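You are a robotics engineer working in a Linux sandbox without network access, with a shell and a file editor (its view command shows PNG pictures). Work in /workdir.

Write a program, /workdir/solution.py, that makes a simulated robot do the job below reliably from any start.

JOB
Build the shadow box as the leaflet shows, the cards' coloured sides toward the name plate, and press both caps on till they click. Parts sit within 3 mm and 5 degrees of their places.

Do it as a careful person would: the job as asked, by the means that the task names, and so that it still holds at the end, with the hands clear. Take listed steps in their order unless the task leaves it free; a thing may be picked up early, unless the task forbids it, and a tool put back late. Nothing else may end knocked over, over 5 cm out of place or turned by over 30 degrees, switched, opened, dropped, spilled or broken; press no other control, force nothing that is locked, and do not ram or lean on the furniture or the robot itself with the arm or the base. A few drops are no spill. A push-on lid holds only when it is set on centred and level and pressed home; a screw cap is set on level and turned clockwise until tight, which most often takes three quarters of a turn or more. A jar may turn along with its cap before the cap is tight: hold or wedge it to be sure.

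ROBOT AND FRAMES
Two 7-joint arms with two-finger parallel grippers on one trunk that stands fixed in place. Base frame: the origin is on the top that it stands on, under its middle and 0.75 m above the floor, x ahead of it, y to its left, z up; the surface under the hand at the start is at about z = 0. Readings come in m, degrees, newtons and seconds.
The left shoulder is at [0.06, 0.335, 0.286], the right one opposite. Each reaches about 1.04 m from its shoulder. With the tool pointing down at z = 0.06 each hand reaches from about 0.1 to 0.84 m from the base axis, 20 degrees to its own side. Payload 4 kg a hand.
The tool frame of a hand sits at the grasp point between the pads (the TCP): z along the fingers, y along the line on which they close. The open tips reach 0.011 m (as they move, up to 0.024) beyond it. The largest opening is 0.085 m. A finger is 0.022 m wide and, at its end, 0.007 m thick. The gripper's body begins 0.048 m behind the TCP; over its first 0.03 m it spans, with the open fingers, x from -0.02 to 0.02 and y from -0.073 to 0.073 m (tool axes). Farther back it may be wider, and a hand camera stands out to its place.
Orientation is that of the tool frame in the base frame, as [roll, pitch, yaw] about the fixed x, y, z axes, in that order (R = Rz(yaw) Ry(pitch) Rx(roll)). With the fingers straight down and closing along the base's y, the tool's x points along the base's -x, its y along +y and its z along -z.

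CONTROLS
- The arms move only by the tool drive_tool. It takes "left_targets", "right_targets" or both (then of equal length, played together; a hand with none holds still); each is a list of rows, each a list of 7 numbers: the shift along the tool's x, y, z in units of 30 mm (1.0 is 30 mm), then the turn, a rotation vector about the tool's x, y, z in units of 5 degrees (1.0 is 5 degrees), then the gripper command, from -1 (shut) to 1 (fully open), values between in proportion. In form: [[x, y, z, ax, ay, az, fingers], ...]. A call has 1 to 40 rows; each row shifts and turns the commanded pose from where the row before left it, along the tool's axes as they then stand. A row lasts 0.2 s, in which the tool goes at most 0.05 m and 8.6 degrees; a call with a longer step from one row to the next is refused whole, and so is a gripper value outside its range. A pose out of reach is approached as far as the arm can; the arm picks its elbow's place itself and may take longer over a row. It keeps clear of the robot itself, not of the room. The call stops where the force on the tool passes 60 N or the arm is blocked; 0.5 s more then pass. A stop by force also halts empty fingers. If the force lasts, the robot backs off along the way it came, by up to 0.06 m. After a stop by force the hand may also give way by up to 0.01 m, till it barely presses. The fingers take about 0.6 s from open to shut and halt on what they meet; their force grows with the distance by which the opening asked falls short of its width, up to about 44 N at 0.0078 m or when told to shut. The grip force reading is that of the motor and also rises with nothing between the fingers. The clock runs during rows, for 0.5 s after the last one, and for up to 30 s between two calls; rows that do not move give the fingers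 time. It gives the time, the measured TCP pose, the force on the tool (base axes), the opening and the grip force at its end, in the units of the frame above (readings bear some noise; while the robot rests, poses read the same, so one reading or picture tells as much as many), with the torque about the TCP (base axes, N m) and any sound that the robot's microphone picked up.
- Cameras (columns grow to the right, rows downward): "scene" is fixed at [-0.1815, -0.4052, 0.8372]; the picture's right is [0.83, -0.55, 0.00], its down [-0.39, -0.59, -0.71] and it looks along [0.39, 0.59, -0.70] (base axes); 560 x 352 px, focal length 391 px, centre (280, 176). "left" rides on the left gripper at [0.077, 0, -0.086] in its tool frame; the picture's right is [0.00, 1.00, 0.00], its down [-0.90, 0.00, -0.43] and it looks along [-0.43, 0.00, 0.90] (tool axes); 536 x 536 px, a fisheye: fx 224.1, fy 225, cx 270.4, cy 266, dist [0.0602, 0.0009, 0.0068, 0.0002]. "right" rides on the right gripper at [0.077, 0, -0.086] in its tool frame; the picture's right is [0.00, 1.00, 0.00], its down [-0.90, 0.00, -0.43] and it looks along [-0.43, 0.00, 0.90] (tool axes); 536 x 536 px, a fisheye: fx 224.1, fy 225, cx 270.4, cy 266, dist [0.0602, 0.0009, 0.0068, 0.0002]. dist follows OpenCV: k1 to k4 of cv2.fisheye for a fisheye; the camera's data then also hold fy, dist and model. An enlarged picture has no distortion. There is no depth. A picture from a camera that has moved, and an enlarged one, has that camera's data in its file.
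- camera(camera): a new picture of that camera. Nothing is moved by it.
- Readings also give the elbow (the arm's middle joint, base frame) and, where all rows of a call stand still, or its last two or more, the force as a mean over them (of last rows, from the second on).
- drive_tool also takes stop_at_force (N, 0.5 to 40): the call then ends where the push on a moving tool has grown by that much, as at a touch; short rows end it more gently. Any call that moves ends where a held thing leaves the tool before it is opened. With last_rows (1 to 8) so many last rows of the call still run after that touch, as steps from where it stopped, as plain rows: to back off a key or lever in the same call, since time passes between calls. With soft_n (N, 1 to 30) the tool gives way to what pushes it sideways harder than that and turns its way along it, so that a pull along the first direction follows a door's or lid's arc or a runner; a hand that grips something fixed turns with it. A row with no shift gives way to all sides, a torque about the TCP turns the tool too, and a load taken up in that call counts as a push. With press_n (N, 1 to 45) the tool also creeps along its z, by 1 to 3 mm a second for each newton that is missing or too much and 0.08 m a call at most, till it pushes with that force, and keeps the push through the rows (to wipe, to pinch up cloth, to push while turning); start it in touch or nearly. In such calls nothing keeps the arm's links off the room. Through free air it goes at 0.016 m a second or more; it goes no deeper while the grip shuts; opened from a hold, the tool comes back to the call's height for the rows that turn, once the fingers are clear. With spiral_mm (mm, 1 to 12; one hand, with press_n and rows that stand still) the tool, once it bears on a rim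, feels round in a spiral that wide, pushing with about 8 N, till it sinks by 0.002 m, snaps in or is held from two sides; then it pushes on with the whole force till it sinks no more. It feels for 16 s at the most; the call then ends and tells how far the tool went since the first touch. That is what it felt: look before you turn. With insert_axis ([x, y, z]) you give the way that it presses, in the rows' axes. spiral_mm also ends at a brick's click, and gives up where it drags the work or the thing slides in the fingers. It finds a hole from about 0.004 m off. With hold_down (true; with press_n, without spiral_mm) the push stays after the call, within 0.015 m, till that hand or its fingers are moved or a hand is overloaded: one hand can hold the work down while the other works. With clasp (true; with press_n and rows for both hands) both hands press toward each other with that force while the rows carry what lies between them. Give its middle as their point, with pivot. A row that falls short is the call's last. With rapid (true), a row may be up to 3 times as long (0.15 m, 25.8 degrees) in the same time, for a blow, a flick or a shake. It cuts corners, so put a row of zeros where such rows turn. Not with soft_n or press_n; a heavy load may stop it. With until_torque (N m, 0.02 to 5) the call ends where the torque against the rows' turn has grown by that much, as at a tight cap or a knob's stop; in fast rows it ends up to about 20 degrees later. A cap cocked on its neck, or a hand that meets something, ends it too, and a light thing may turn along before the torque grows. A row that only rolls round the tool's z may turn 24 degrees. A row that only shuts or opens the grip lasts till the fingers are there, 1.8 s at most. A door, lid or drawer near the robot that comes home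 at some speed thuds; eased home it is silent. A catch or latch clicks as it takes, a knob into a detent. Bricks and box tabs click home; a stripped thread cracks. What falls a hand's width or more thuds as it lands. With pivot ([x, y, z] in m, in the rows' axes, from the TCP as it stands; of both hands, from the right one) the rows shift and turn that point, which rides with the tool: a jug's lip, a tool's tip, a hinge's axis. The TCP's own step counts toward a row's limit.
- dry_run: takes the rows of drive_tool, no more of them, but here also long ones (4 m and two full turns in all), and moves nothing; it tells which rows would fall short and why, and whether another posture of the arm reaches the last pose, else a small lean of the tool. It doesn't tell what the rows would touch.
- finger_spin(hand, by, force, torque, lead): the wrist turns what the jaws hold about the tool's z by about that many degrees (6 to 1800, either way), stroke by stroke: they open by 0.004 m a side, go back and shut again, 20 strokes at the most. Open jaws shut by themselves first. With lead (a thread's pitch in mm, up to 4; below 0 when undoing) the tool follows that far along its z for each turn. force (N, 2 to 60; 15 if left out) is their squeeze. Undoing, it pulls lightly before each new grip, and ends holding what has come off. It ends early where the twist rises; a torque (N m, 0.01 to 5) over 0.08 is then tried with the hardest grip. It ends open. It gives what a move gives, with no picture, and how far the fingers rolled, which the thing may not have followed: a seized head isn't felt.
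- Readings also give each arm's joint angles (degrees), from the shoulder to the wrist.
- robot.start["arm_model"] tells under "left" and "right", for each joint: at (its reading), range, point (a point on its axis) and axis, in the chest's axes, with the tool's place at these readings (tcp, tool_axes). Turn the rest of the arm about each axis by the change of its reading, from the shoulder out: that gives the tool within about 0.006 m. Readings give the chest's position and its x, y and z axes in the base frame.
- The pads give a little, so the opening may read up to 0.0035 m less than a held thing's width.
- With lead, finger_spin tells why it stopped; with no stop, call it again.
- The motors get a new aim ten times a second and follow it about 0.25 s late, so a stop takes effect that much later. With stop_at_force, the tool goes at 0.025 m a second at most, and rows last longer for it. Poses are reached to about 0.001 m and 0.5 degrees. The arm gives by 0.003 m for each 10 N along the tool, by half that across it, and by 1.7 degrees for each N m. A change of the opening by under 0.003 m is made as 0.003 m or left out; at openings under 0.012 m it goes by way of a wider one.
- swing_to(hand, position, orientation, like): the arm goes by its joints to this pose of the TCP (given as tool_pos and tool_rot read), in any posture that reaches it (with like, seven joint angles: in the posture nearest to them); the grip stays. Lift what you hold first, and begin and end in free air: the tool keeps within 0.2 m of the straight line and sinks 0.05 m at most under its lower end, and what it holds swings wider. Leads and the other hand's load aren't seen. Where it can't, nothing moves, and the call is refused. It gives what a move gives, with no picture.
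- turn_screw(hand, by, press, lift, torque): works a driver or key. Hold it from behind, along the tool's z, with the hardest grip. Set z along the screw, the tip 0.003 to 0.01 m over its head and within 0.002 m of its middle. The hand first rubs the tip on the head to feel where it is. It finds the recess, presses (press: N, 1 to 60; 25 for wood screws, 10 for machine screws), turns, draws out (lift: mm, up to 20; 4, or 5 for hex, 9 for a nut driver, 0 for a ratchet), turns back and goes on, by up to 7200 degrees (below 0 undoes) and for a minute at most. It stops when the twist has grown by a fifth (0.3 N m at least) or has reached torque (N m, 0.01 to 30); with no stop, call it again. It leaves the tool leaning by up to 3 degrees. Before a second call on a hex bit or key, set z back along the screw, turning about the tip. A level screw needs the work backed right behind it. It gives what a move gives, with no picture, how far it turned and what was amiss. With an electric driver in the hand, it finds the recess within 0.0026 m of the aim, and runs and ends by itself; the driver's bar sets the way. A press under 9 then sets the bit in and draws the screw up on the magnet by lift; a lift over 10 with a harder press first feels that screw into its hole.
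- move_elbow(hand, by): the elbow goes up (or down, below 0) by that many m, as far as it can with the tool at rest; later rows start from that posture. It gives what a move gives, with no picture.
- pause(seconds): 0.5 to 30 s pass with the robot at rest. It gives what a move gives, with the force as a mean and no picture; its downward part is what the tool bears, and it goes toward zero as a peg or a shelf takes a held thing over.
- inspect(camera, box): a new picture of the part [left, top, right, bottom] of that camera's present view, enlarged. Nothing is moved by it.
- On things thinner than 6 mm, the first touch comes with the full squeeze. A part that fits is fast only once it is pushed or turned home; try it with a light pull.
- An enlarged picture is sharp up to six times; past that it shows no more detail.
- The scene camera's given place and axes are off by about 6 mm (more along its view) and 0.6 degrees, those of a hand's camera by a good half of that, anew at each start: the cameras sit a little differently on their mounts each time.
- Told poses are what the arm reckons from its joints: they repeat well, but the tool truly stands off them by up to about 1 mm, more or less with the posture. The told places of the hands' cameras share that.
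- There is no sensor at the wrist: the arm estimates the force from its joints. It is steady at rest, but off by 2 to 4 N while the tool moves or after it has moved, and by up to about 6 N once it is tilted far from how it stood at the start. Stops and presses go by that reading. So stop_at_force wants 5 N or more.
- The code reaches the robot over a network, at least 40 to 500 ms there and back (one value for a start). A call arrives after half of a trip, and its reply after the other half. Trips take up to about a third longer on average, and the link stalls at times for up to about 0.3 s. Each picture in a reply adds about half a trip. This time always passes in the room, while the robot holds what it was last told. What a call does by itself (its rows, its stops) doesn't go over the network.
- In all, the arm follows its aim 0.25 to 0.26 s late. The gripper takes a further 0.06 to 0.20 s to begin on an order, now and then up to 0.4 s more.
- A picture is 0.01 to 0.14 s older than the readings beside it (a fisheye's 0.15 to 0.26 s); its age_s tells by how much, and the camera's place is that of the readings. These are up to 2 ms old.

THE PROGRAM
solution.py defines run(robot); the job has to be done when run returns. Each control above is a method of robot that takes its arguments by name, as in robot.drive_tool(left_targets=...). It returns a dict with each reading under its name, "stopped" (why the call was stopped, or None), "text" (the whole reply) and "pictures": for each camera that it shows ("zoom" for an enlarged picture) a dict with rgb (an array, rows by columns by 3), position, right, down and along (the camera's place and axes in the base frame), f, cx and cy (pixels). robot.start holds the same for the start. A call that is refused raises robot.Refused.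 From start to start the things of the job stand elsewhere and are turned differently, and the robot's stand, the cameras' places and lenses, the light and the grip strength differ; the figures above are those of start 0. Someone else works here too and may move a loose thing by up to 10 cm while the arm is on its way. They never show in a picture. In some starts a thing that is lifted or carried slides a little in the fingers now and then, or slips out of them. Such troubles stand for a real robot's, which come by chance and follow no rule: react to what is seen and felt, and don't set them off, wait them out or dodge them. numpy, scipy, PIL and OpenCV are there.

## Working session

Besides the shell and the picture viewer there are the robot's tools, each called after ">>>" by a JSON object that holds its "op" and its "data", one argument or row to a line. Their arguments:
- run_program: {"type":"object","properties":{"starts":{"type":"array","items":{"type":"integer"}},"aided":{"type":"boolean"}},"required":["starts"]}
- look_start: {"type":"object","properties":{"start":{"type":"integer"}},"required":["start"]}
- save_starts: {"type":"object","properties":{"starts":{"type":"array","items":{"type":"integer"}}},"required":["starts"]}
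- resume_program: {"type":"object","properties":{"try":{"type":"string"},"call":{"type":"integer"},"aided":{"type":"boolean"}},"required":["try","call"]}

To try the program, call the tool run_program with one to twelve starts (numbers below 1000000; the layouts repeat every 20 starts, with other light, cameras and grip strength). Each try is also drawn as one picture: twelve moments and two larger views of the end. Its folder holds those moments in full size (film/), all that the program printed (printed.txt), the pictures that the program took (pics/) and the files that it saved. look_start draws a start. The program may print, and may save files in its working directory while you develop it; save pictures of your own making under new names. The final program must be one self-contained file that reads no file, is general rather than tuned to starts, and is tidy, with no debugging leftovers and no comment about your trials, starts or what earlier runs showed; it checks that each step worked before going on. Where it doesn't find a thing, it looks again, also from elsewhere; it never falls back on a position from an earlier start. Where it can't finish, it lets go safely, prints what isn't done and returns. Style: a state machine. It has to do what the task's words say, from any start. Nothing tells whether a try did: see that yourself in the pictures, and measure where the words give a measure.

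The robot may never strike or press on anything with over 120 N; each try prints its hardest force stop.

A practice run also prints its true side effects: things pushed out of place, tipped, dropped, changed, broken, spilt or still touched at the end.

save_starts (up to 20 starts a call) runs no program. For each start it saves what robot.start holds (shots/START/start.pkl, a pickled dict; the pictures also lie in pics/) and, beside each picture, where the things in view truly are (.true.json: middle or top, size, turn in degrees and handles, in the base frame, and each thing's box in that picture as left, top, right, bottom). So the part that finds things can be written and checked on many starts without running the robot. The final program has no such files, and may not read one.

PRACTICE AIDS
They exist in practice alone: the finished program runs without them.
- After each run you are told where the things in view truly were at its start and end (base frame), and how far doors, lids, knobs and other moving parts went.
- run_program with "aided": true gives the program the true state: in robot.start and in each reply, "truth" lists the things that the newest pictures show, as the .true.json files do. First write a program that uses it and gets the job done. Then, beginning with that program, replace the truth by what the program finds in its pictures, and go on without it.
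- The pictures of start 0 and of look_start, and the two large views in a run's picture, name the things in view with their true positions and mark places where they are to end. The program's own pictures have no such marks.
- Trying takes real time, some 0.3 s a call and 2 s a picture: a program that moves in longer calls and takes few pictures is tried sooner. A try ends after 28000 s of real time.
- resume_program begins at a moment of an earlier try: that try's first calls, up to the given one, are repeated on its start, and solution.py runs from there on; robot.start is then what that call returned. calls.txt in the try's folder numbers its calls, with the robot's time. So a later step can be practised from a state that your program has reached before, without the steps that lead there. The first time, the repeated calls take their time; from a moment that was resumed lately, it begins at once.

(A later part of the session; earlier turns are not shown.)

```bash
cd /workdir && cat src/42_cards.py src/59_kinds.py
```

```text
# ------------------------------------------------------------------ the cards
# A card's axes: x along its top edge, y toward its white back, the origin in the middle of the top edge.

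CARD_HALF, CARD_HEIGHT, CARD_THICKNESS = 80 * MM, 110 * MM, 3 * MM
BACK = CARD_THICKNESS / 2
CARD_CORNERS = np.array([(x, 0, z) for x in (-CARD_HALF, CARD_HALF) for z in (-CARD_HEIGHT, 0)])
STAND_PITCH, STAND_FLOOR = 36 * MM, 8 * MM
STAND_TOP = STAND_FLOOR + CARD_HEIGHT
STAND_BOX = box_corners((-0.115, -0.14, 0), (0.115, 0.14, 0))
# The leaflet's order, from the back slot to the name plate: each colour's hue and its least and greatest saturation.
CARD_COLOURS = {"blue": (207, 0.25, 0.6), "pink": (346, 0.12, 0.36), "orange": (24, 0.48, 0.9), "red": (358, 0.38, 0.85),
                "purple": (278, 0.27, 0.8), "teal": (179, 0.14, 0.9), "gold": (48, 0.16, 0.8)}
CARD_NAMES = list(CARD_COLOURS)


def white_from(name):
    """Where the white layer begins: the sky is printed on white card, the others are of two layers."""
    return -BACK if name == "blue" else 0.0


def stand_layers(places):
    """The looks of the stand, with cards at the given distances from its middle."""
    return [(STAND_TOP, "line", 0.7, [(-0.078, 0.078, y - 0.002, y + 0.002) for y in places]),
            (STAND_FLOOR, "vivid", 0.3, [(-0.088, 0.088, -0.123, 0.123)])]


def white_ridge(view, T, xs, ys):
    """How much whiter than its two sides the picture is, on a grid in the x-y plane of T; masked where it is hidden."""
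    points = apply(T, np.dstack([*np.meshgrid(xs, ys, indexing="ij"), np.zeros((len(xs), len(ys)))]))
    middle, left, right = (view.sample(view.project(points + side * MM * T[:3, 1]), view.image[..., 3]) for side in (0, -2.2, 2.2))
    return np.ma.array(np.clip(middle - np.maximum(left, right), -10, 60), mask=~view.shows(points))


def white_lines(view, T, sideways, slant, count):
    """The plainest white lines in the x-y plane of T that run within `slant` of its x axis, as poses along them."""
    step = 0.25 * MM
    xs, slopes = np.arange(-70, 71, 2) * MM, np.arange(-slant, slant, 0.2 * DEG)
    ys = np.arange(-sideways - xs[-1] * slant, sideways + xs[-1] * slant, step)
    ridge = ndimage.uniform_filter1d(white_ridge(view, T, xs, ys).filled(0), 5, axis=1)
    shifts = np.round(np.outer(slopes, xs) / step).astype(int)
    strength = np.array([np.mean([np.roll(row, -n) for row, n in zip(ridge, moves)], 0) for moves in shifts])
    strength[:, np.abs(ys) > sideways] = -np.inf
    lines = []
    for _ in range(count):
        slope, place = np.unravel_index(strength.argmax(), strength.shape)
        lines.append(T @ shift(y=ys[place]) @ turn(Z, slopes[slope]))
        strength[:, np.abs(ys - ys[place]) < 4 * MM] = -np.inf
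    return lines


def fit_top_edge(view, guess, front):
    """Moves a card sideways till the white layer of its top edge fits. Gives the pose and the share that fits."""
    outline = np.vstack([edge((-CARD_HALF, y, 0), (CARD_HALF, y, 0), side * Y, LESS_WHITE, 3 * MM, 6 * MM)
                         for y, side in ((front, -1), (BACK, 1))])
    return fit_outline(view, lambda _: outline, [guess], [0, MM, 0, 0, 0, DEG], (1, 1, 1))


def colour_miss(colour, hue, least, most):
    """How unlike a hue within a range of saturations a colour is; about 1 for a fair match."""
    red, green, blue = colour / colour.max()
    tint = complex(red - (green + blue) / 2, 0.866 * (green - blue)) * np.exp(-1j * hue * DEG)
    tint *= np.ptp([red, green, blue]) / max(abs(tint), 1e-6)
    return min(abs(tint - np.clip(tint.real, least, most)) / (0.02 + 0.1 * abs(tint)), 5.0)


def card_miss(view, T, name):
    """How unlike the named card, with its coloured side toward -y, the card at T looks. 0 to 1 is a fair match."""
    def colour(y, z):
        points = apply(T, [(x, y, z) for x in np.linspace(-0.07, 0.07, 40)])
        seen = view.shows(points)
        return np.median(view.colours(points[seen] if seen.any() else points), 0) + 1

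    eye, white = apply(inv(T), view.eye), colour(BACK / 2, 0)
    layer = colour(-0.55 * BACK, 0) / white
    layer = colour_miss(layer, *CARD_COLOURS[name]) if white_from(name) == 0 else min(5.0, np.abs(np.log(layer)).max() / 0.05)
    face = colour(np.copysign(BACK, eye[1]), -6 * MM) / white
    face = colour_miss(face, *CARD_COLOURS[name]) if eye[1] < 0 else min(5.0, max(0.0, np.ptp(face) / face.max() - 0.24) / 0.06)
    weight = ramp(abs(eye[1]) / eye[2], 0.1, 0.25)
    return (layer + weight * face) / (1 + weight)


def read_card(views, guess, sideways):
    """Traces the top edge near a guess in the first view.

    Gives for each of the leaflet's cards how unlike it that card looks, and its pose if it is that one.
    """
    line = white_lines(views[0], guess, sideways, 3 * DEG, 1)[0]
    fits = {front: [fit_top_edge(views[0], line @ shift(y=y), front) for y in (-BACK / 2, 0)] for front in (0.0, -BACK)}

    def reading(name, T, share):
        miss = np.average([card_miss(view, T, name) for view in views], weights=[view.focal[0] for view in views])
        return miss + 4 * ramp(share, 0.7, 0.2), T

    return {name: min((reading(name, *fit) for fit in fits[white_from(name)]), key=lambda pair: pair[0]) for name in CARD_NAMES}


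# Cards on the stand, seen from two sides

def top_edge(views, first, second):
    """The top edge of a card that shows as the first line in one view and as the second in the other, or None."""
    normal = np.cross(first[:3, 0], first[:3, 3] - views[0].eye)
    rays = apply(second, np.outer((-CARD_HALF, CARD_HALF), X)) - views[1].eye
    ends = views[1].eye + rays * ((views[0].eye - views[1].eye) @ normal / (rays @ normal))[:, None]
    if not np.all((ends[:, 2] > STAND_TOP - 0.02) & (ends[:, 2] < STAND_TOP + 0.045)):
        return None
    along, xs = unit(ends[1] - ends[0]), np.arange(-135, 135, 0.5) * MM
    across = unit(np.cross(Z, along))
    line = pose(np.column_stack([along, across, np.cross(along, across)]), ends.mean(0))
    white = np.ma.array([white_ridge(view, line, xs, np.array([-0.4, 0, 0.4]) * MM).max(1) > 20 for view in views])
    middle = xs[ndimage.uniform_filter1d((white - 0.5).filled(0).sum(0), np.sum(np.abs(xs) < CARD_HALF), mode="constant").argmax()]
    return line @ shift(x=middle) if white[:, np.abs(xs - middle) < CARD_HALF].mean(1).filled(0).min() > 0.6 else None


def standing_cards(views, stand):
    """The poses of the cards whose top edges show in both views, whichever way they face."""
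    lines = [enumerate(white_lines(view, stand, 0.165, 12 * DEG, 12), 12 * i) for i, view in enumerate(views)]
    edges = [({i, j}, top_edge(views, first, second)) for (i, first), (j, second) in itertools.product(*lines)]
    cards, explained = [], set()
    for pair, T in sorted((entry for entry in edges if entry[1] is not None), key=lambda entry: off_stand(entry[1])):
        if not pair & explained:
            in_slot = off_stand(T) < 7 * MM
            explained |= pair if in_slot else set()
            cards.append(levelled(T, STAND_TOP) if in_slot else leaning(views, T))
    return cards


def off_stand(T):
    """How far a card's top edge is from the height that it has in a slot of the stand."""
    return np.abs(apply(T, CARD_CORNERS[1::2])[:, 2] - STAND_TOP).max()


def leaning(views, T):
    """The pose of a card that doesn't stand in its slot, turned about its top edge till its ends show where they should."""
    ends = np.vstack([edge((x, 0, -0.005), (x, 0, -0.075), unit(x * X), ANY_STEP) for x in (-CARD_HALF, CARD_HALF)])

    def evidence(angle):
        return np.mean([find_edges(view, T @ turn(X, angle), ends, 1.2 * MM, 5)[-1] for view in views]) + 0.15 * (angle == 0)

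    return T @ turn(X, max(np.arange(-30, 31) * DEG, key=evidence))


# A card seen edge-on from beyond one end, as the hand that takes it sees it

def corners_from(eye):
    """A card's bottom and top corners at the end that is nearer to the eye, and the top corner at its far end."""
    end = np.copysign(CARD_HALF, eye[0])
    return np.array([(end, 0, -CARD_HEIGHT), (end, 0, 0), (-end, 0, 0)])


def sight_angles(eye, points):
    return np.arctan2(points[..., 0] - eye[0], eye[2] - points[..., 2])


def corner_marks(view, T, corner):
    """The sight angles near a corner's at which the look of the card's edge changes sharply, each with what it is worth."""
    eye = apply(inv(T), view.eye)
    distance, expected = np.linalg.norm(corner - eye), sight_angles(eye, corner)
    angles = expected + np.arange(-0.03, 0.03, 0.5 * distance / view.focal[0]) / distance
    rays = np.column_stack([np.sin(angles), 0 * angles, -np.cos(angles)])
    to_top = eye[2] / np.maximum(-rays[:, 2], 0.05)
    to_end = (abs(eye[0]) - CARD_HALF) / np.maximum(-np.sign(eye[0]) * rays[:, 0], 1e-3)
    depths = np.maximum(to_top, np.minimum(to_end, np.linalg.norm(corners_from(eye)[0] - eye)))
    places = eye * [1, 0, 1] + depths[:, None] * rays

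    def steps(y):
        look = np.log(view.colours(apply(T, places[:, None] + np.linspace(y - 0.45, y + 0.45, 7)[:, None] * MM * Y)).mean(1) + 30)
        sharp, soft = (ndimage.gaussian_filter1d(look, width, axis=0, order=1) for width in (2.5, 9))
        return np.linalg.norm(sharp - soft, axis=1)

    strength = np.hypot(steps(-0.7), steps(0.7))
    peaks = (strength == ndimage.maximum_filter1d(strength, 25)) & view.shows(apply(T, places))
    noise = np.percentile(strength, 35) + 1e-4
    if corner[2] < 0 or (eye[0] - corner[0]) * corner[0] < 0:
        # Where the card ends, a step that runs on to both sides belongs to what lies behind it.
        strength = strength - 1.4 * ndimage.maximum_filter1d(np.minimum(steps(-3.2), steps(3.2)), 9)
    worth = np.log(np.clip(strength / noise, 1, 25))
    rank = np.where(peaks, worth - np.abs(angles - expected) * distance / 0.015, -np.inf)
    return [(angles[i], worth[i]) for i in np.argsort(-rank)[:4] if peaks[i] and worth[i] > 1]


def fit_corners(view, guess, corners, slack, pivot=0 * X):
    """Moves a card within its plane till its corners lie on marks.

    slack is the expected slide along its x and z and the expected swing about the pivot.
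    Gives the pose and which of the corners were found.
    """
    eye = apply(inv(guess), view.eye)
    scale, order = np.linalg.norm(corners - eye, axis=1) / (0.2 * MM), np.sign(eye[0])

    def moved(v):
        return shift(*pivot + (v[0] * slack[0], 0, v[1] * slack[1])) @ turn(Y, v[2] * slack[2]) @ shift(*-pivot)

    fits = []
    for marks in itertools.product(*(corner_marks(view, guess, corner) + [(np.nan, 0.8)] for corner in corners)):
        angles, worth = np.transpose(marks)
        found = np.isfinite(angles)
        if np.all(order * np.diff(angles[found]) < -0.3 * DEG):
            fit = least_squares(lambda v: np.r_[v, ((sight_angles(eye, apply(moved(v), corners)) - angles) * scale)[found]], np.zeros(3))
            fits.append((fit.cost - worth.sum(), guess @ moved(fit.x), found))
    return min(fits, key=lambda fit: fit[0])[1:]


def fit_sides(view, guess, front):
    """Moves a card out of its plane till its two sides and the line between its layers fit. Gives the pose and the share."""
    def outline(eye):
        half, (bottom, near, far) = BACK + 0.05 * MM, corners_from(eye)
        sides = box_outline((-CARD_HALF, -half, -CARD_HEIGHT), (CARD_HALF, half, 0), eye, ANY_STEP, 2 * MM)
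        sides[sides[:, 1] > 0, 9:] = DARKER
        layers = [edge(near, end, -Y, LESS_WHITE, 2.5 * MM) for end in (far, bottom) if front == 0]
        return np.vstack([sides[sides[:, 4] == 0]] + layers)

    return fit_outline(view, outline, [guess], [0, 0.5 * MM, 0, 0.7 * DEG, 0, 0.7 * DEG], (1, 0.6, 0.4))


def pinched(held):
    """The pose in the tool's axes that a card takes when the fingers shut on it."""
    normal = np.sign(held[1, 1]) * Y
    along = unit(held[:3, 0] * [1, 0, 1])
    return pose(np.column_stack([along, normal, np.cross(along, normal)]), held[:3, 3] * [1, 0, 1])


# ------------------------------------------------------------------ the parts, as the hands deal with them

class Part:
    """A thing to be fitted. `pose` is where it lies (None till it is found), `held` its pose in the tool's axes."""

    let_go_heights = (0.0,)

    def __init__(self, name, seats):
        self.name, self.seats = name, seats
        self.pose = self.held = None
        self.fitted = False
        self.troubles = 0
        self.refused = set()

    @property
    def up(self):
        """The way along which the fingers come to the part and lift it."""
        return self.pose[:3, 2]

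    def lift(self, height):
        return shift(*height * self.up)

    def sits(self, seen, target):
        """Whether the part, seen at a pose, sits in its place."""
        distance, angle = apart(seen, target)
        return distance < 3 * MM and angle < 3 * DEG

    def hides(self, view, points):
        """Which points of the frame lie behind the part while it is held."""
        return np.zeros(len(points), bool)

    def frame_seen(self, hand, frame, seat):
        """The frame's pose as the hand that carries the part sees it, or None if it isn't near the pose given."""
        T, share = fit_outline(hand.look(apply(frame, FRAME_BOX)), frame_outline, nudged(frame),
                               [3 * MM, 3 * MM, 0, 0, 0, 2 * DEG], (3, 1.5, 0.8, 0.5), self.hides)
        note('frame', untwist(inv(frame) @ T) * S6, share)
        return T if share > 0.7 else None


class Card(Part):
    corners, width, opening, loose = CARD_CORNERS, CARD_THICKNESS, 22 * MM, 12 * MM
    stand_offs, let_go_heights = (45 * MM, 24 * MM), (0.0, 15 * MM, 30 * MM, 60 * MM)

    def __init__(self, colour):
        super().__init__(f"{colour} card", [slot_pose(CARD_NAMES.index(colour))])
        self.colour = colour

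    def grips(self):
        """The tool's poses in the part's axes, each with what it costs. The camera looks on from beyond one end."""
        grips, depth = [], 14 * MM if abs(self.pose[2, 1]) < 0.15 else 9 * MM
        for lean, beyond in itertools.product(np.array([0, 10, 19, 27]) * DEG, np.array([25, 42, 60, 75, 88]) * MM):
            offset = CARD_HALF + beyond - apply(tips_at((0, 0, 0), 0, lean), CAMERA_PLACE)[0]
            if offset < 56 * MM - 15 * MM * lean:
                grips += [(0.5 * lean + 12 * beyond, tips_at((end * offset, 0, -depth), (1 - end) * np.pi / 2, lean)) for end in (-1, 1)]
        return grips

    def trace(self, hand, guess, first, slack):
        """Finds the card by its top edge and by its top corners, from the first given on."""
        view = hand.look(apply(guess, box_corners((-0.095, -0.02, 0), (0.095, 0.02, 0))))
        readings = read_card([view], guess, 8 * MM)
        miss, T = readings[self.colour]
        note("card read", untwist(inv(guess) @ T) * S6, np.array([m for m, _ in readings.values()]))
        if miss > min(4, 1.5 + min(miss for miss, _ in readings.values())):
            return None
        corners = corners_from(apply(inv(T), view.eye))[first:]
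        T, found = fit_corners(view, T, corners, slack)
        note("card seen", untwist(inv(guess) @ T) * S6, found)
        return T if found.any() else None

    def seen_near(self, hand, guess):
        """The part's pose as the open hand sees it from just above, or None if it isn't near the guess."""
        return self.trace(hand, guess, 1, (5 * MM, 1 * MM, 0.5 * DEG))

    def seen_placed(self, hand, target):
        """The same, for a part that has been let go over its place."""
        return self.trace(hand, target, 2, (0.5 * MM, 6 * MM, 0.2 * DEG))

    def measure(self, hand, guess, first, slack):
        """Fits the held card to a close view, by its sides and by the corners of its near end, from the first given on."""
        corners, front = corners_from(apply(inv(guess), hand.eye))[:2], white_from(self.colour)
        view = hand.look(apply(guess, corners * [[1.3, 1, 1], [0.85, 1, 1]] + [0 * Z, 12 * MM * Z]))
        T, share = fit_sides(view, guess, front)
        for _ in range(2):
            pads = apply(inv(T) @ hand.tool, (0, 0, finger_reach(0) - 7 * MM))
            T, found = fit_corners(view, T, corners[first:], slack, pads)
            T, share = fit_sides(view, T, front)
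        note("card held", untwist(shift(*-pads) @ inv(guess) @ T @ shift(*pads)) * S6, found, share, "bottom", (apply(inv(guess) @ T, corners[0]) - corners[0]) * 1e3)
        return inv(hand.tool) @ T if share > 0.4 else None

    def seen_in(self, hand):
        """The part's pose in the tool's axes, or None if it doesn't show in the fingers."""
        return self.measure(hand, hand.tool @ pinched(self.held), 0, (0.5 * MM, 5 * MM, 4 * DEG))

    def seen_lowered(self, hand):
        """The same, for a part that has been lowered into the frame."""
        return self.measure(hand, hand.tool @ self.held, 1, (0.5 * MM, 1.5 * MM, 5 * DEG))


class Roof(Part):
    corners, width, opening, loose = ROOF_RIM, 2 * HANDLE_HALF[1], 40 * MM, 40 * MM
    stand_offs = (55 * MM, 42 * MM)

    def __init__(self):
        super().__init__("roof", [flat(0, 0, WALL_TOP, yaw) for yaw in (0, np.pi)])

    def grips(self):
        return [(3 * abs(lean), tips_at((0, 0, ROOF_THICKNESS + 2.5 * MM + 11 * MM * np.sin(abs(lean))), heading, lean, self.width))
                for heading in (0, np.pi) for lean in (0, 15 * DEG, -15 * DEG)]

    def fit(self, hand, guess, drops):
        end = np.copysign(1, apply(inv(guess), hand.eye)[0])
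        view = hand.look(apply(guess, box_corners((end * 0.02, -0.082, 0), (end * 0.108, 0.082, 0))))
        starts = [raised(guess, -drop * MM) for drop in drops]
        T, share = max((fit_outline(view, roof_outline, starts, [4 * MM] * 3 + [3 * DEG] * 3, (first, 2.5, 1.5, 1, 0.7, 0.5), least=1.5)
                        for first in (2.5, 6)), key=lambda fit: fit[1])
        note("roof", untwist(inv(guess) @ T) * S6, share)
        return T if share > 0.5 else None

    def seen_near(self, hand, guess):
        return self.fit(hand, guess, (0, -5, 5))

    def seen_placed(self, hand, target):
        return self.fit(hand, target, (0, -8, -16))

    def seen_in(self, hand):
        T = self.fit(hand, hand.tool @ self.held, (0, 5, 10))
        return None if T is None else inv(hand.tool) @ T

    seen_lowered = seen_in

    def hides(self, view, points):
        eye, points = (apply(inv(view.tool @ self.held), p) for p in (view.eye, points))
        crossing = eye + (points - eye) * eye[2] / (eye[2] - points[:, 2:])
        return np.all(np.abs(crossing[:, :2]) < ROOF_HALF + 4 * MM, axis=1)


class Cap(Part):
    corners, width, opening, loose = CAP_CORNERS, 2 * CAP_RADIUS, 27 * MM, 27 * MM
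    stand_offs, up = (45 * MM,), Z

    def __init__(self, name):
        super().__init__(name, [flat(x, 0, ROOF_TOP, yaw) for x in (-PIN_X, PIN_X) for yaw in np.arange(6) * 60 * DEG])
        self.twin = None
        self.clutter = np.zeros((0, 3))

    def grips(self):
        """Deep grips that keep the fingers off what is near and let the camera look down on the cap's crown."""
        if tilt_of(self.pose) > 45 * DEG:
            grips = [(abs(lean - 40 * DEG), tips_at((0, 11 * MM * np.cos(lean) - 8 * MM, 11 * MM * np.sin(lean) - 4 * MM),
                                                    side * np.pi / 2, side * lean, self.width))
                     for side in (-1, 1) for lean in np.array([30, 40, 50, 60]) * DEG]
        else:
            styles = [(0, 0), (0, 6 * MM), (0, -6 * MM)] + [(lean * DEG, -7 * MM * np.sign(lean)) for lean in (20, -20, 35, -35, 45, -45)]
            grips = [(1.5 * abs(lean) + 50 * abs(aside),
                      tips_at((0, 0, (2.5 + 4 * np.sin(abs(lean))) * MM), heading, lean, self.width) @ shift(x=aside))
                     for heading in np.arange(12) * 30 * DEG for lean, aside in styles]
        return [(cost + self.crowding(grip) + 1.5 * ramp(unit(apply(grip, CAMERA_PLACE))[2], 0.8, 0.2), grip) for cost, grip in grips]

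    def crowding(self, grip):
        """What it costs that the open fingers come down near the board's rails, its edge or the other cap."""
        points = self.clutter if self.twin.pose is None else np.vstack([self.clutter, apply(self.twin.pose, CAP_CORNERS)])
        points = points[points[:, 2] > apply(self.pose, CAP_CORNERS)[:, 2].min() + 4 * MM]
        x, y, z = apply(inv(self.pose @ grip), points).T
        beyond = np.maximum([np.abs(x) - 11 * MM, np.abs(y) - self.opening / 2 - 10 * MM, z - finger_reach(self.opening)], 0)
        return 5 * ramp(np.linalg.norm(beyond, axis=0).min(initial=1.0), 8 * MM, 0) ** 2

    def seen_near(self, hand, guess):
        view = hand.look(apply(guess, CAP_BOX))
        T, share = fit_cap(view, nudged(guess, (X, Y, Z)))
        note("cap", untwist(inv(guess) @ T) * S6, share)
        if share < 0.55:
            return None
        return T if T[2, 3] > WALL_TOP / 2 else rested(view, T)

    seen_placed = seen_near

    def sits(self, seen, target):
        x, y, z = seen[:3, 3] - target[:3, 3]
        return np.hypot(x, y) < 6 * MM and z < 6 * MM and tilt_of(seen) < 15 * DEG

    def seen_in(self, hand):
        guess = hand.tool @ self.held
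        T, share = fit_cap(hand.look(apply(guess, CAP_BOX)), [guess, raised(guess, -5 * MM)], sideways=0.8 * MM)
        note("cap", untwist(inv(guess) @ T) * S6, share)
        return inv(hand.tool) @ T if share > 0.55 else None

    def frame_seen(self, hand, frame, seat):
        guess = frame @ seat
        starts = [start for beside in nudged(guess, [X]) for start in nudged(beside, [Y])]
        T, share = fit_outline(hand.look(apply(guess, CAP_BOX)), pin_outline, starts, [3 * MM, 3 * MM, 0, 0, 0, 0], (3, 2, 1.2, 0.8, 0.5))
        note("pin", untwist(inv(guess) @ T) * S6, share)
        return T @ inv(seat) if share > 0.65 else None
```

```bash
cd /workdir && cat src/60_job.py
```

```text
# ------------------------------------------------------------------ the job

TABLE = (0.05, 0.6, -0.6, 0.65)
PATIENCE = 7
LOOKOUTS = [(0.3, -0.27), (0.27, 0.0), (0.32, 0.3), (0.3, -0.45), (0.3, 0.5)]


class Job:
    """The state machine. Each state is a method that gives the next state, or raises Trouble."""

    def __init__(self, robot):
        self.robot, self.room, readings = robot, Room(), dict(robot.start)
        self.hands = left, right = [Hand(robot, side, readings, self.room) for side in ("left", "right")]
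        left.other, right.other = right, left
        self.cards, self.roof = [Card(name) for name in CARD_NAMES], Roof()
        self.caps = first, second = Cap("first cap"), Cap("second cap")
        first.twin, second.twin = second, first
        self.frame = self.stand = self.plan = None
        self.stand_places = {}
        self.at_seat = False

    @property
    def open_parts(self):
        return [part for part in (*self.cards, self.roof, *self.caps) if not part.fitted]

    @property
    def part(self):
        return self.open_parts[0]

    @property
    def target(self):
        return self.frame @ self.plan.seat

    @property
    def holding(self):
        return self.part.held is not None and self.plan.hand.gap > self.part.width / 2

    def run(self):
        state = self.next_part
        while state is not None:
            try:
                step(state)
                state = state()
            except (Trouble, self.robot.Refused) as trouble:
                note(traceback.format_exc())
                state = self.setback(trouble, self.draw_back if self.holding else self.look_again)
        self.wind_up()

    def setback(self, reason, remedy):
        """Gives the state that mends a failed step, or None once the part has failed too often."""
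        print(f"{self.part.name}: {reason}")
        self.part.troubles += 1
        return remedy if self.part.troubles <= PATIENCE else None

    def next_part(self):
        if not self.open_parts:
            return None
        if self.frame is None:
            return self.find_frame
        if not all(hand.calibrated for hand in self.hands):
            return self.calibrate
        if self.part.pose is None:
            return {Card: self.find_cards, Roof: self.find_roof, Cap: self.find_caps}[type(self.part)]
        return self.reach

    # Finding things

    def watch(self, spot, distance, sight=-Z, spread=25 * DEG):
        """Brings a hand to where its camera sees a spot, that of the spot's side if it can. Gives the hand, or None."""
        for hand in self.hands[::1 if spot[1] > 0.15 else -1]:
            hand.other.park()
            with contextlib.suppress(Trouble):
                hand.visit(hand.vantages(spot, distance, sight, spread))
                return hand
        return None

    def overviews(self, first):
        """Brings a hand to one lookout after another, beginning with the nearest to y = first. Yields the hand and the spot."""
        for x, y in sorted(LOOKOUTS, key=lambda spot: abs(spot[1] - first)):
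            spot = np.array([x, y, 0.0])
            hand = self.watch(spot, 0.5)
            if hand is not None:
                yield hand, spot

    def find_frame(self):
        for hand, _ in self.overviews(0.0):
            for _, guess in search(hand.look(), FRAME_LAYERS, np.arange(0, 360, 4) * DEG, TABLE, count=3):
                seen = lock_frame(hand.look(apply(guess, FRAME_BOX * [1.15, 1.15, 1])), guess, (0, np.pi))
                if seen is not None:
                    self.frame = levelled(seen, 0)
                    return self.next_part
        raise Trouble("the frame is nowhere to be seen")

    def calibrate(self):
        """Looks at the frame from several sides, and finds from that how the camera sits on the hand."""
        hand = min(self.hands, key=lambda hand: (hand.calibrated, hand.parked))
        hand.other.park()
        tools, sightings = [], []
        for sight in ((0, 0, -1), (0.3, 0, -1), (-0.15, 0.3, -1), (-0.15, -0.3, -1)):
            places = hand.vantages(self.frame[:3, 3] + WALL_TOP * Z, 0.27, np.array(sight), 15 * DEG)
            places.sort(key=lambda T: sum(apart(T, tool)[1] < 65 * DEG for tool in tools))
            with contextlib.suppress(Trouble):
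                hand.visit(places)
                seen = lock_frame(hand.look(apply(self.frame, FRAME_BOX)), self.frame)
                if seen is not None:
                    tools.append(hand.tool)
                    sightings.append(inv(hand.tool @ hand.camera) @ seen)
                    hand.camera, self.frame = solve_mount(hand.told_camera, self.frame, tools, sightings)
        if len(tools) < 3:
            return self.setback(f"the {hand.side} camera doesn't see the frame well", self.find_frame)
        hand.calibrated = True
        return self.next_part

    def stand_guesses(self, cards):
        """Where the stand may be: first where it was seen last, then wherever a lookout shows its like."""
        if self.stand is not None:
            yield self.stand
        places = [self.stand_places[card] for card in cards if card in self.stand_places]
        layers = stand_layers(places or np.arange(-3, 4) * STAND_PITCH)
        for hand, _ in self.overviews(0.3):
            hits = search(hand.look(), layers, np.arange(0, 360, 2) * DEG, TABLE, count=40)
            _, guess = max(hits, key=lambda hit: (apart(hit[1], self.frame)[0] > 0.16, hit[0]))
            view = hand.look(apply(raised(guess, STAND_TOP), STAND_BOX * 1.25))
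            yaws = yaw_of(guess) + np.arange(-8, 9) * DEG
            yield raised(search(view, layers, yaws, around(guess, 0.2), cell=2 * MM)[0][1], STAND_TOP)

    def survey(self, stand):
        """Looks at the stand from two sides, and closely at each card on it. Gives what `read_card` tells of each."""
        views, readings = [], []
        for lean in (0.22, -0.22):
            hand = self.watch(stand[:3, 3], 0.28, lean * stand[:3, 1] - Z, 12 * DEG)
            if hand is None:
                return []
            views.append(hand.look(apply(stand, STAND_BOX)))
        for T in standing_cards(views, stand):
            close = hand.look([T[:3, 3]])
            facings = [read_card([close] + views, T @ turn(Z, yaw), 3 * MM) for yaw in (0, np.pi)]
            readings.append({name: min((facing[name] for facing in facings), key=lambda reading: reading[0]) for name in CARD_NAMES})
            note("edge", untwist(inv(stand) @ T) * S6, np.array([m for m, _ in readings[-1].values()]))
        return readings

    def find_cards(self):
        """Finds the cards that are left on the stand: their places, their colours and the way they face."""
        cards = [card for card in self.cards if not card.fitted]
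        for stand in self.stand_guesses(cards):
            readings = [[reading[card.colour] for card in cards] for reading in self.survey(stand)]
            misses = np.reshape([miss + 0.5 * (off_stand(T) > MM) for row in readings for miss, T in row], (-1, len(cards)))
            found = {cards[column]: readings[row][column][1]
                     for row, column in zip(*linear_sum_assignment(np.minimum(misses, 3))) if misses[row, column] < 3}
            if cards[0] in found:
                for card in cards:
                    card.pose = found.get(card)
                self.stand, self.stand_places = stand, {card: (inv(stand) @ T)[1, 3] for card, T in found.items()}
                self.room.parts_end = max(stand[0, 3] + 0.15, self.frame[0, 3] + 0.1)
                return self.reach
        raise Trouble("it isn't on the stand")

    def seek_roof(self, rest, first):
        """The pose of the roof, which rests at about that height."""
        for hand, _ in self.overviews(first):
            for _, guess in search(hand.look(), roof_layers(rest), np.arange(0, 180, 4) * DEG, TABLE, count=3):
                guess = raised(guess, rest)
                seen = lock_roof(hand.look(apply(guess, ROOF_RIM * 1.3)), guess)
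                if seen is not None:
                    return seen
        raise Trouble("the roof is nowhere to be seen")

    def find_roof(self):
        self.roof.pose = self.seek_roof(ROOF_REST, -0.3)
        return self.reach

    def find_roofed_frame(self):
        seen = levelled(self.seek_roof(WALL_TOP, self.frame[1, 3]), 0)
        self.frame = min((seen, seen @ turn(Z, np.pi)), key=lambda T: apart(T, self.frame)[1])
        return self.next_part

    def find_caps(self):
        caps = [cap for cap in self.caps if not cap.fitted]
        for hand, middle in self.overviews(-0.3):
            view = hand.look(middle + box_corners((-0.22, -0.26, 0), (0.22, 0.26, 0)))
            spots = [T[:3, 3] for score, T in search(view, CAP_LAYERS, [0], TABLE, count=8, cell=1.5 * MM)
                     if score > 0.22 and not covered(view, self.frame, T[:3, 3])]
            board = lock_board(view, shift(*spots[0])) if spots else None
            found = []
            for spot in spots[:4]:
                if len(found) < len(caps) and all(np.linalg.norm((T[:3, 3] - spot)[:2]) > 15 * MM for T in found):
                    hand = self.watch(spot, 0.3, spread=35 * DEG)
                    T = hand and lock_cap(hand.look(spot + 2.4 * CAP_BOX * [1, 1, 0.4]), spot, 0.0 if board is None else yaw_of(board))
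                    found += [] if T is None else [T]
            note('caps', [untwist(T) * S6 for T in found])
            for cap, T in itertools.zip_longest(caps, sorted(found, key=tilt_of)):
                cap.pose, cap.clutter = T, np.zeros((0, 3)) if board is None else apply(board, board_outline(Z)[:, :3])
            if found:
                return self.reach
        raise Trouble("it is nowhere to be seen")

    # Bringing a part to the frame

    def reach(self):
        """Brings a hand over the next part, in a posture from which it can carry the part all the way."""
        part = self.part
        self.room.parts_end = max(self.room.parts_end, part.pose[0, 3] + 0.04)
        for plan in make_plans(self.hands, part, self.frame):
            hand = plan.hand
            hand.other.park()
            hand.opening = part.opening
            with contextlib.suppress(Trouble):
                hand.travel(part.lift(0.04) @ part.pose @ plan.grip, plan.joints)
                if hand.in_reach(plan.route(self.frame)):
                    self.plan = plan
                    return self.pick
            note('refused')
            part.refused.add(plan.key)
        raise Trouble("no hand can carry it to its place")

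    def pick(self):
        part, plan, hand = self.part, self.plan, self.plan.hand
        hand.set_opening(part.opening)
        part.pose = part.seen_near(hand, part.pose)
        if part.pose is None:
            raise Trouble("it isn't where it was")
        grasp = part.pose @ plan.grip
        hand.settle(part.lift(0.02) @ grasp, [(0, 0, finger_reach(0))])
        if hand.move(part.lift(-0.02) @ hand.aim, speed=0.02, stop_at_force=8):
            if apart(hand.tool, grasp)[0] > 3.5 * MM:
                part.refused.add(plan.key)
                raise Trouble("something is in the fingers' way")
            hand.go(part.lift(1.5 * MM) @ hand.aim)
        held = inv(hand.tool) @ part.pose
        hand.set_opening(0)
        note('gap', hand.gap)
        if not part.width / 2 < hand.gap < part.width + 2 * MM:
            raise Trouble("the fingers missed it")
        part.held = held
        hand.go(part.lift(0.03) @ hand.aim, speed=0.06, rest=0)
        hand.go(plan.over(part.pose, part.up) @ inv(held), rest=0)
        return self.carry

    def carry(self):
        plan, hand = self.plan, self.plan.hand
        hand.go(*plan.way(hand.aim @ inv(plan.grip), plan.hover(self.frame) @ inv(self.part.held) @ inv(plan.grip)))
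        return self.line_up

    def line_up(self):
        """Measures the frame and the part in the fingers afresh, and brings the part right over its seat."""
        part, plan, hand = self.part, self.plan, self.plan.hand
        if not self.holding:
            raise Trouble("it has slipped out")
        frame = part.frame_seen(hand, self.frame, plan.seat)
        if frame is None:
            return self.setback("the frame isn't where it was", self.follow_frame)
        self.frame = frame
        held = part.seen_in(hand)
        if held is None:
            raise Trouble("it doesn't show in the fingers")
        part.held, self.at_seat = held, True
        hand.go(plan.over(self.target) @ inv(held), speed=0.1, rest=0)
        return {Card: self.insert_card, Roof: self.lay_roof, Cap: self.set_cap}[type(part)]

    # Fitting it

    def lower_to(self, height, speed, force=7):
        """Lowers the held part till it is that far above its seat, or till it touches. Gives how far short it stays."""
        hand = self.plan.hand

        def short():
            return (hand.tool @ self.part.held)[2, 3] - self.target[2, 3] - height

        hand.move(raised(hand.aim, -short()), speed=speed, stop_at_force=force)
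        note('short', short() * 1e3)
        if not self.holding:
            raise Trouble("it has slipped out")
        return short()

    def swung(self):
        """Whether the part has turned in the fingers, as it does when it catches on something."""
        before, now = self.part.held, self.part.seen_lowered(self.plan.hand)
        if now is not None and apart(before, now)[1] > 2.5 * DEG:
            self.part.held = now
        return now is None or self.part.held is now

    def insert_card(self):
        card, hand, mouth = self.part, self.plan.hand, WALL_TOP - FLOOR
        hand.settle(raised(self.target, mouth + 10 * MM) @ inv(card.held), apply(card.held, CARD_CORNERS[::2]))
        if self.lower_to(mouth - 14 * MM, 0.025) > 3 * MM or self.swung():
            raise Trouble("it catches on the mouth of its slot")
        if all(self.lower_to(self.plan.let_go_height + 1.5 * MM, 0.1, force) > 12 * MM for force in (7, 12)):
            raise Trouble("it sticks in its slot")
        return self.let_go

    def lay_roof(self):
        roof, hand = self.part, self.plan.hand
        holes = [(x, 0, 0) for x in (-PIN_X, PIN_X)]
        hand.settle(raised(self.target, PIN_TOP - WALL_TOP + 8 * MM) @ inv(roof.held), apply(roof.held, holes))
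        if self.lower_to(1 * MM, 0.015) > 3 * MM or self.swung():
            raise Trouble("it catches on a pin")
        return self.let_go

    def set_cap(self):
        cap, hand = self.part, self.plan.hand
        hand.heard = hand.other.heard = ""
        hand.settle(raised(self.target, PIN_TOP - ROOF_TOP + 8 * MM) @ inv(cap.held), [cap.held[:3, 3]])
        tips = apply(inv(cap.held), [(x, 0, finger_reach(cap.width)) for x in (-11 * MM, 11 * MM)])
        height = max(2.5 * MM, 1.5 * MM - tips[:, 2].min())
        if self.lower_to(height, 0.01) > 2 * MM:
            hand.press(6, 1 * MM, spiral_mm=4, insert_axis=(-Z @ hand.aim[:3, :3]).tolist())
            if self.lower_to(height, 0.01) > 2 * MM:
                raise Trouble("it catches on its pin")
        return self.let_go

    def let_go(self):
        part, hand = self.part, self.plan.hand
        hand.set_opening(part.loose)
        part.held = None
        hand.go(raised(hand.aim, 0.05))
        hand.set_opening(part.opening)
        return self.check_seat

    def check_seat(self):
        """Looks whether the part sits in its place, from elsewhere if need be. One that sits awry is taken up again."""
        part, self.at_seat = self.part, False
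        seen = part.seen_placed(self.plan.hand, self.target)
        for distance in (0.2, 0.26):
            if seen is None:
                hand = self.watch(self.target[:3, 3], distance, spread=35 * DEG)
                seen = hand and part.seen_placed(hand, self.target)
        if seen is None:
            raise Trouble("it isn't in its place")
        if not part.sits(seen, self.target):
            part.pose, part.opening = seen, part.loose
            return self.setback("it sits awry", self.reach)
        if isinstance(part, Cap):
            return self.press_cap
        part.fitted = True
        return self.next_part

    def press_cap(self):
        """Presses the cap home with the shut fingertips, harder and harder till it clicks."""
        cap, crown, self.at_seat = self.part, apply(self.target, CAP_HEIGHT * Z), True
        choices = []
        for hand, heading, lean in itertools.product(self.hands, np.arange(12) * 30 * DEG, np.array([0, 10, -10]) * DEG):
            T = tips_at(crown, heading, lean)
            strain = hand.strain([raised(T, 0.05), T], hand.obstacles(False))[0]
            choices.append((strain + 3 * abs(lean) + hand.parked + 0.1 * apart(hand.aim, T)[1], hand, T))
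        _, hand, T = min(choices, key=lambda choice: choice[0])
        hand.other.park()
        hand.opening = 0.0
        hand.travel(raised(T, 0.03))
        seen = cap.seen_near(hand, self.target)
        if seen is None or not cap.sits(seen, self.target):
            raise Trouble("it isn't on its pin")
        T[:2, 3] += seen[:2, 3] - self.target[:2, 3]
        for force in (15, 25, 35):
            hand.settle(raised(T, 8 * MM), [(0, 0, finger_reach(0))])
            hand.move(raised(hand.aim, -10 * MM), speed=0.01, stop_at_force=6)
            hand.press(force, 12 * MM)
            note('press', force, hand.heard)
            if "snap" in hand.heard + hand.other.heard:
                hand.go(raised(T, 0.03))
                cap.twin.seats = [seat for seat in cap.twin.seats if seat[0, 3] * self.plan.seat[0, 3] < 0]
                cap.fitted, cap.pose, self.at_seat = True, None, False
                return self.next_part
        raise Trouble("it doesn't click")

    # Recovering and ending

    def lift_clear(self):
        hand = self.plan.hand
        lowest = apply(hand.aim @ self.part.held, self.part.corners)[:, 2].min()
        hand.go(raised(hand.aim, max(0.0, CARRY_HEIGHT - lowest)), speed=0.08)

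    def draw_back(self):
        """Lifts the held part clear, to try again."""
        self.lift_clear()
        return self.carry

    def look_again(self):
        """With nothing in the fingers: takes the hands up and forgets where the part was."""
        part = self.part
        part.pose = part.held = None
        for hand in self.hands:
            if hand.opening < part.loose:
                hand.set_opening(part.loose)
            hand.rise()
        return self.check_seat if self.at_seat else self.next_part

    def follow_frame(self):
        """Finds the frame anew. A card leaves the camera its view; the roof or a cap is put back first."""
        if isinstance(self.part, Card):
            seen = lock_frame(self.plan.hand.look(), self.frame)
            self.frame = self.frame if seen is None else levelled(seen, 0)
            return self.carry
        self.put_back()
        return self.find_roofed_frame if self.roof.fitted else self.find_frame

    def put_back(self):
        part, plan, hand = self.part, self.plan, self.plan.hand
        self.lift_clear()
        hand.go(*plan.way(hand.aim @ inv(plan.grip), plan.over(part.pose, part.up) @ inv(part.held) @ inv(plan.grip), back=True))
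        hand.move(part.lift(MM) @ part.pose @ inv(part.held), speed=0.1, stop_at_force=7)
        hand.set_opening(part.opening)
        part.held, self.at_seat = None, False

    def wind_up(self):
        """Sets down what is still held, takes the hands clear and tells what is left undone."""
        if self.open_parts and self.holding:
            with contextlib.suppress(Trouble, self.robot.Refused):
                self.put_back()
        for hand in self.hands:
            with contextlib.suppress(self.robot.Refused):
                if self.open_parts:
                    hand.set_opening(max(hand.opening, self.part.opening))
                hand.rise()
        if self.open_parts:
            print("Not fitted:", ", ".join(part.name for part in self.open_parts))
        else:
            print("The shadow box is built, and both caps have clicked.")


def run(robot):
    Job(robot).run()
```

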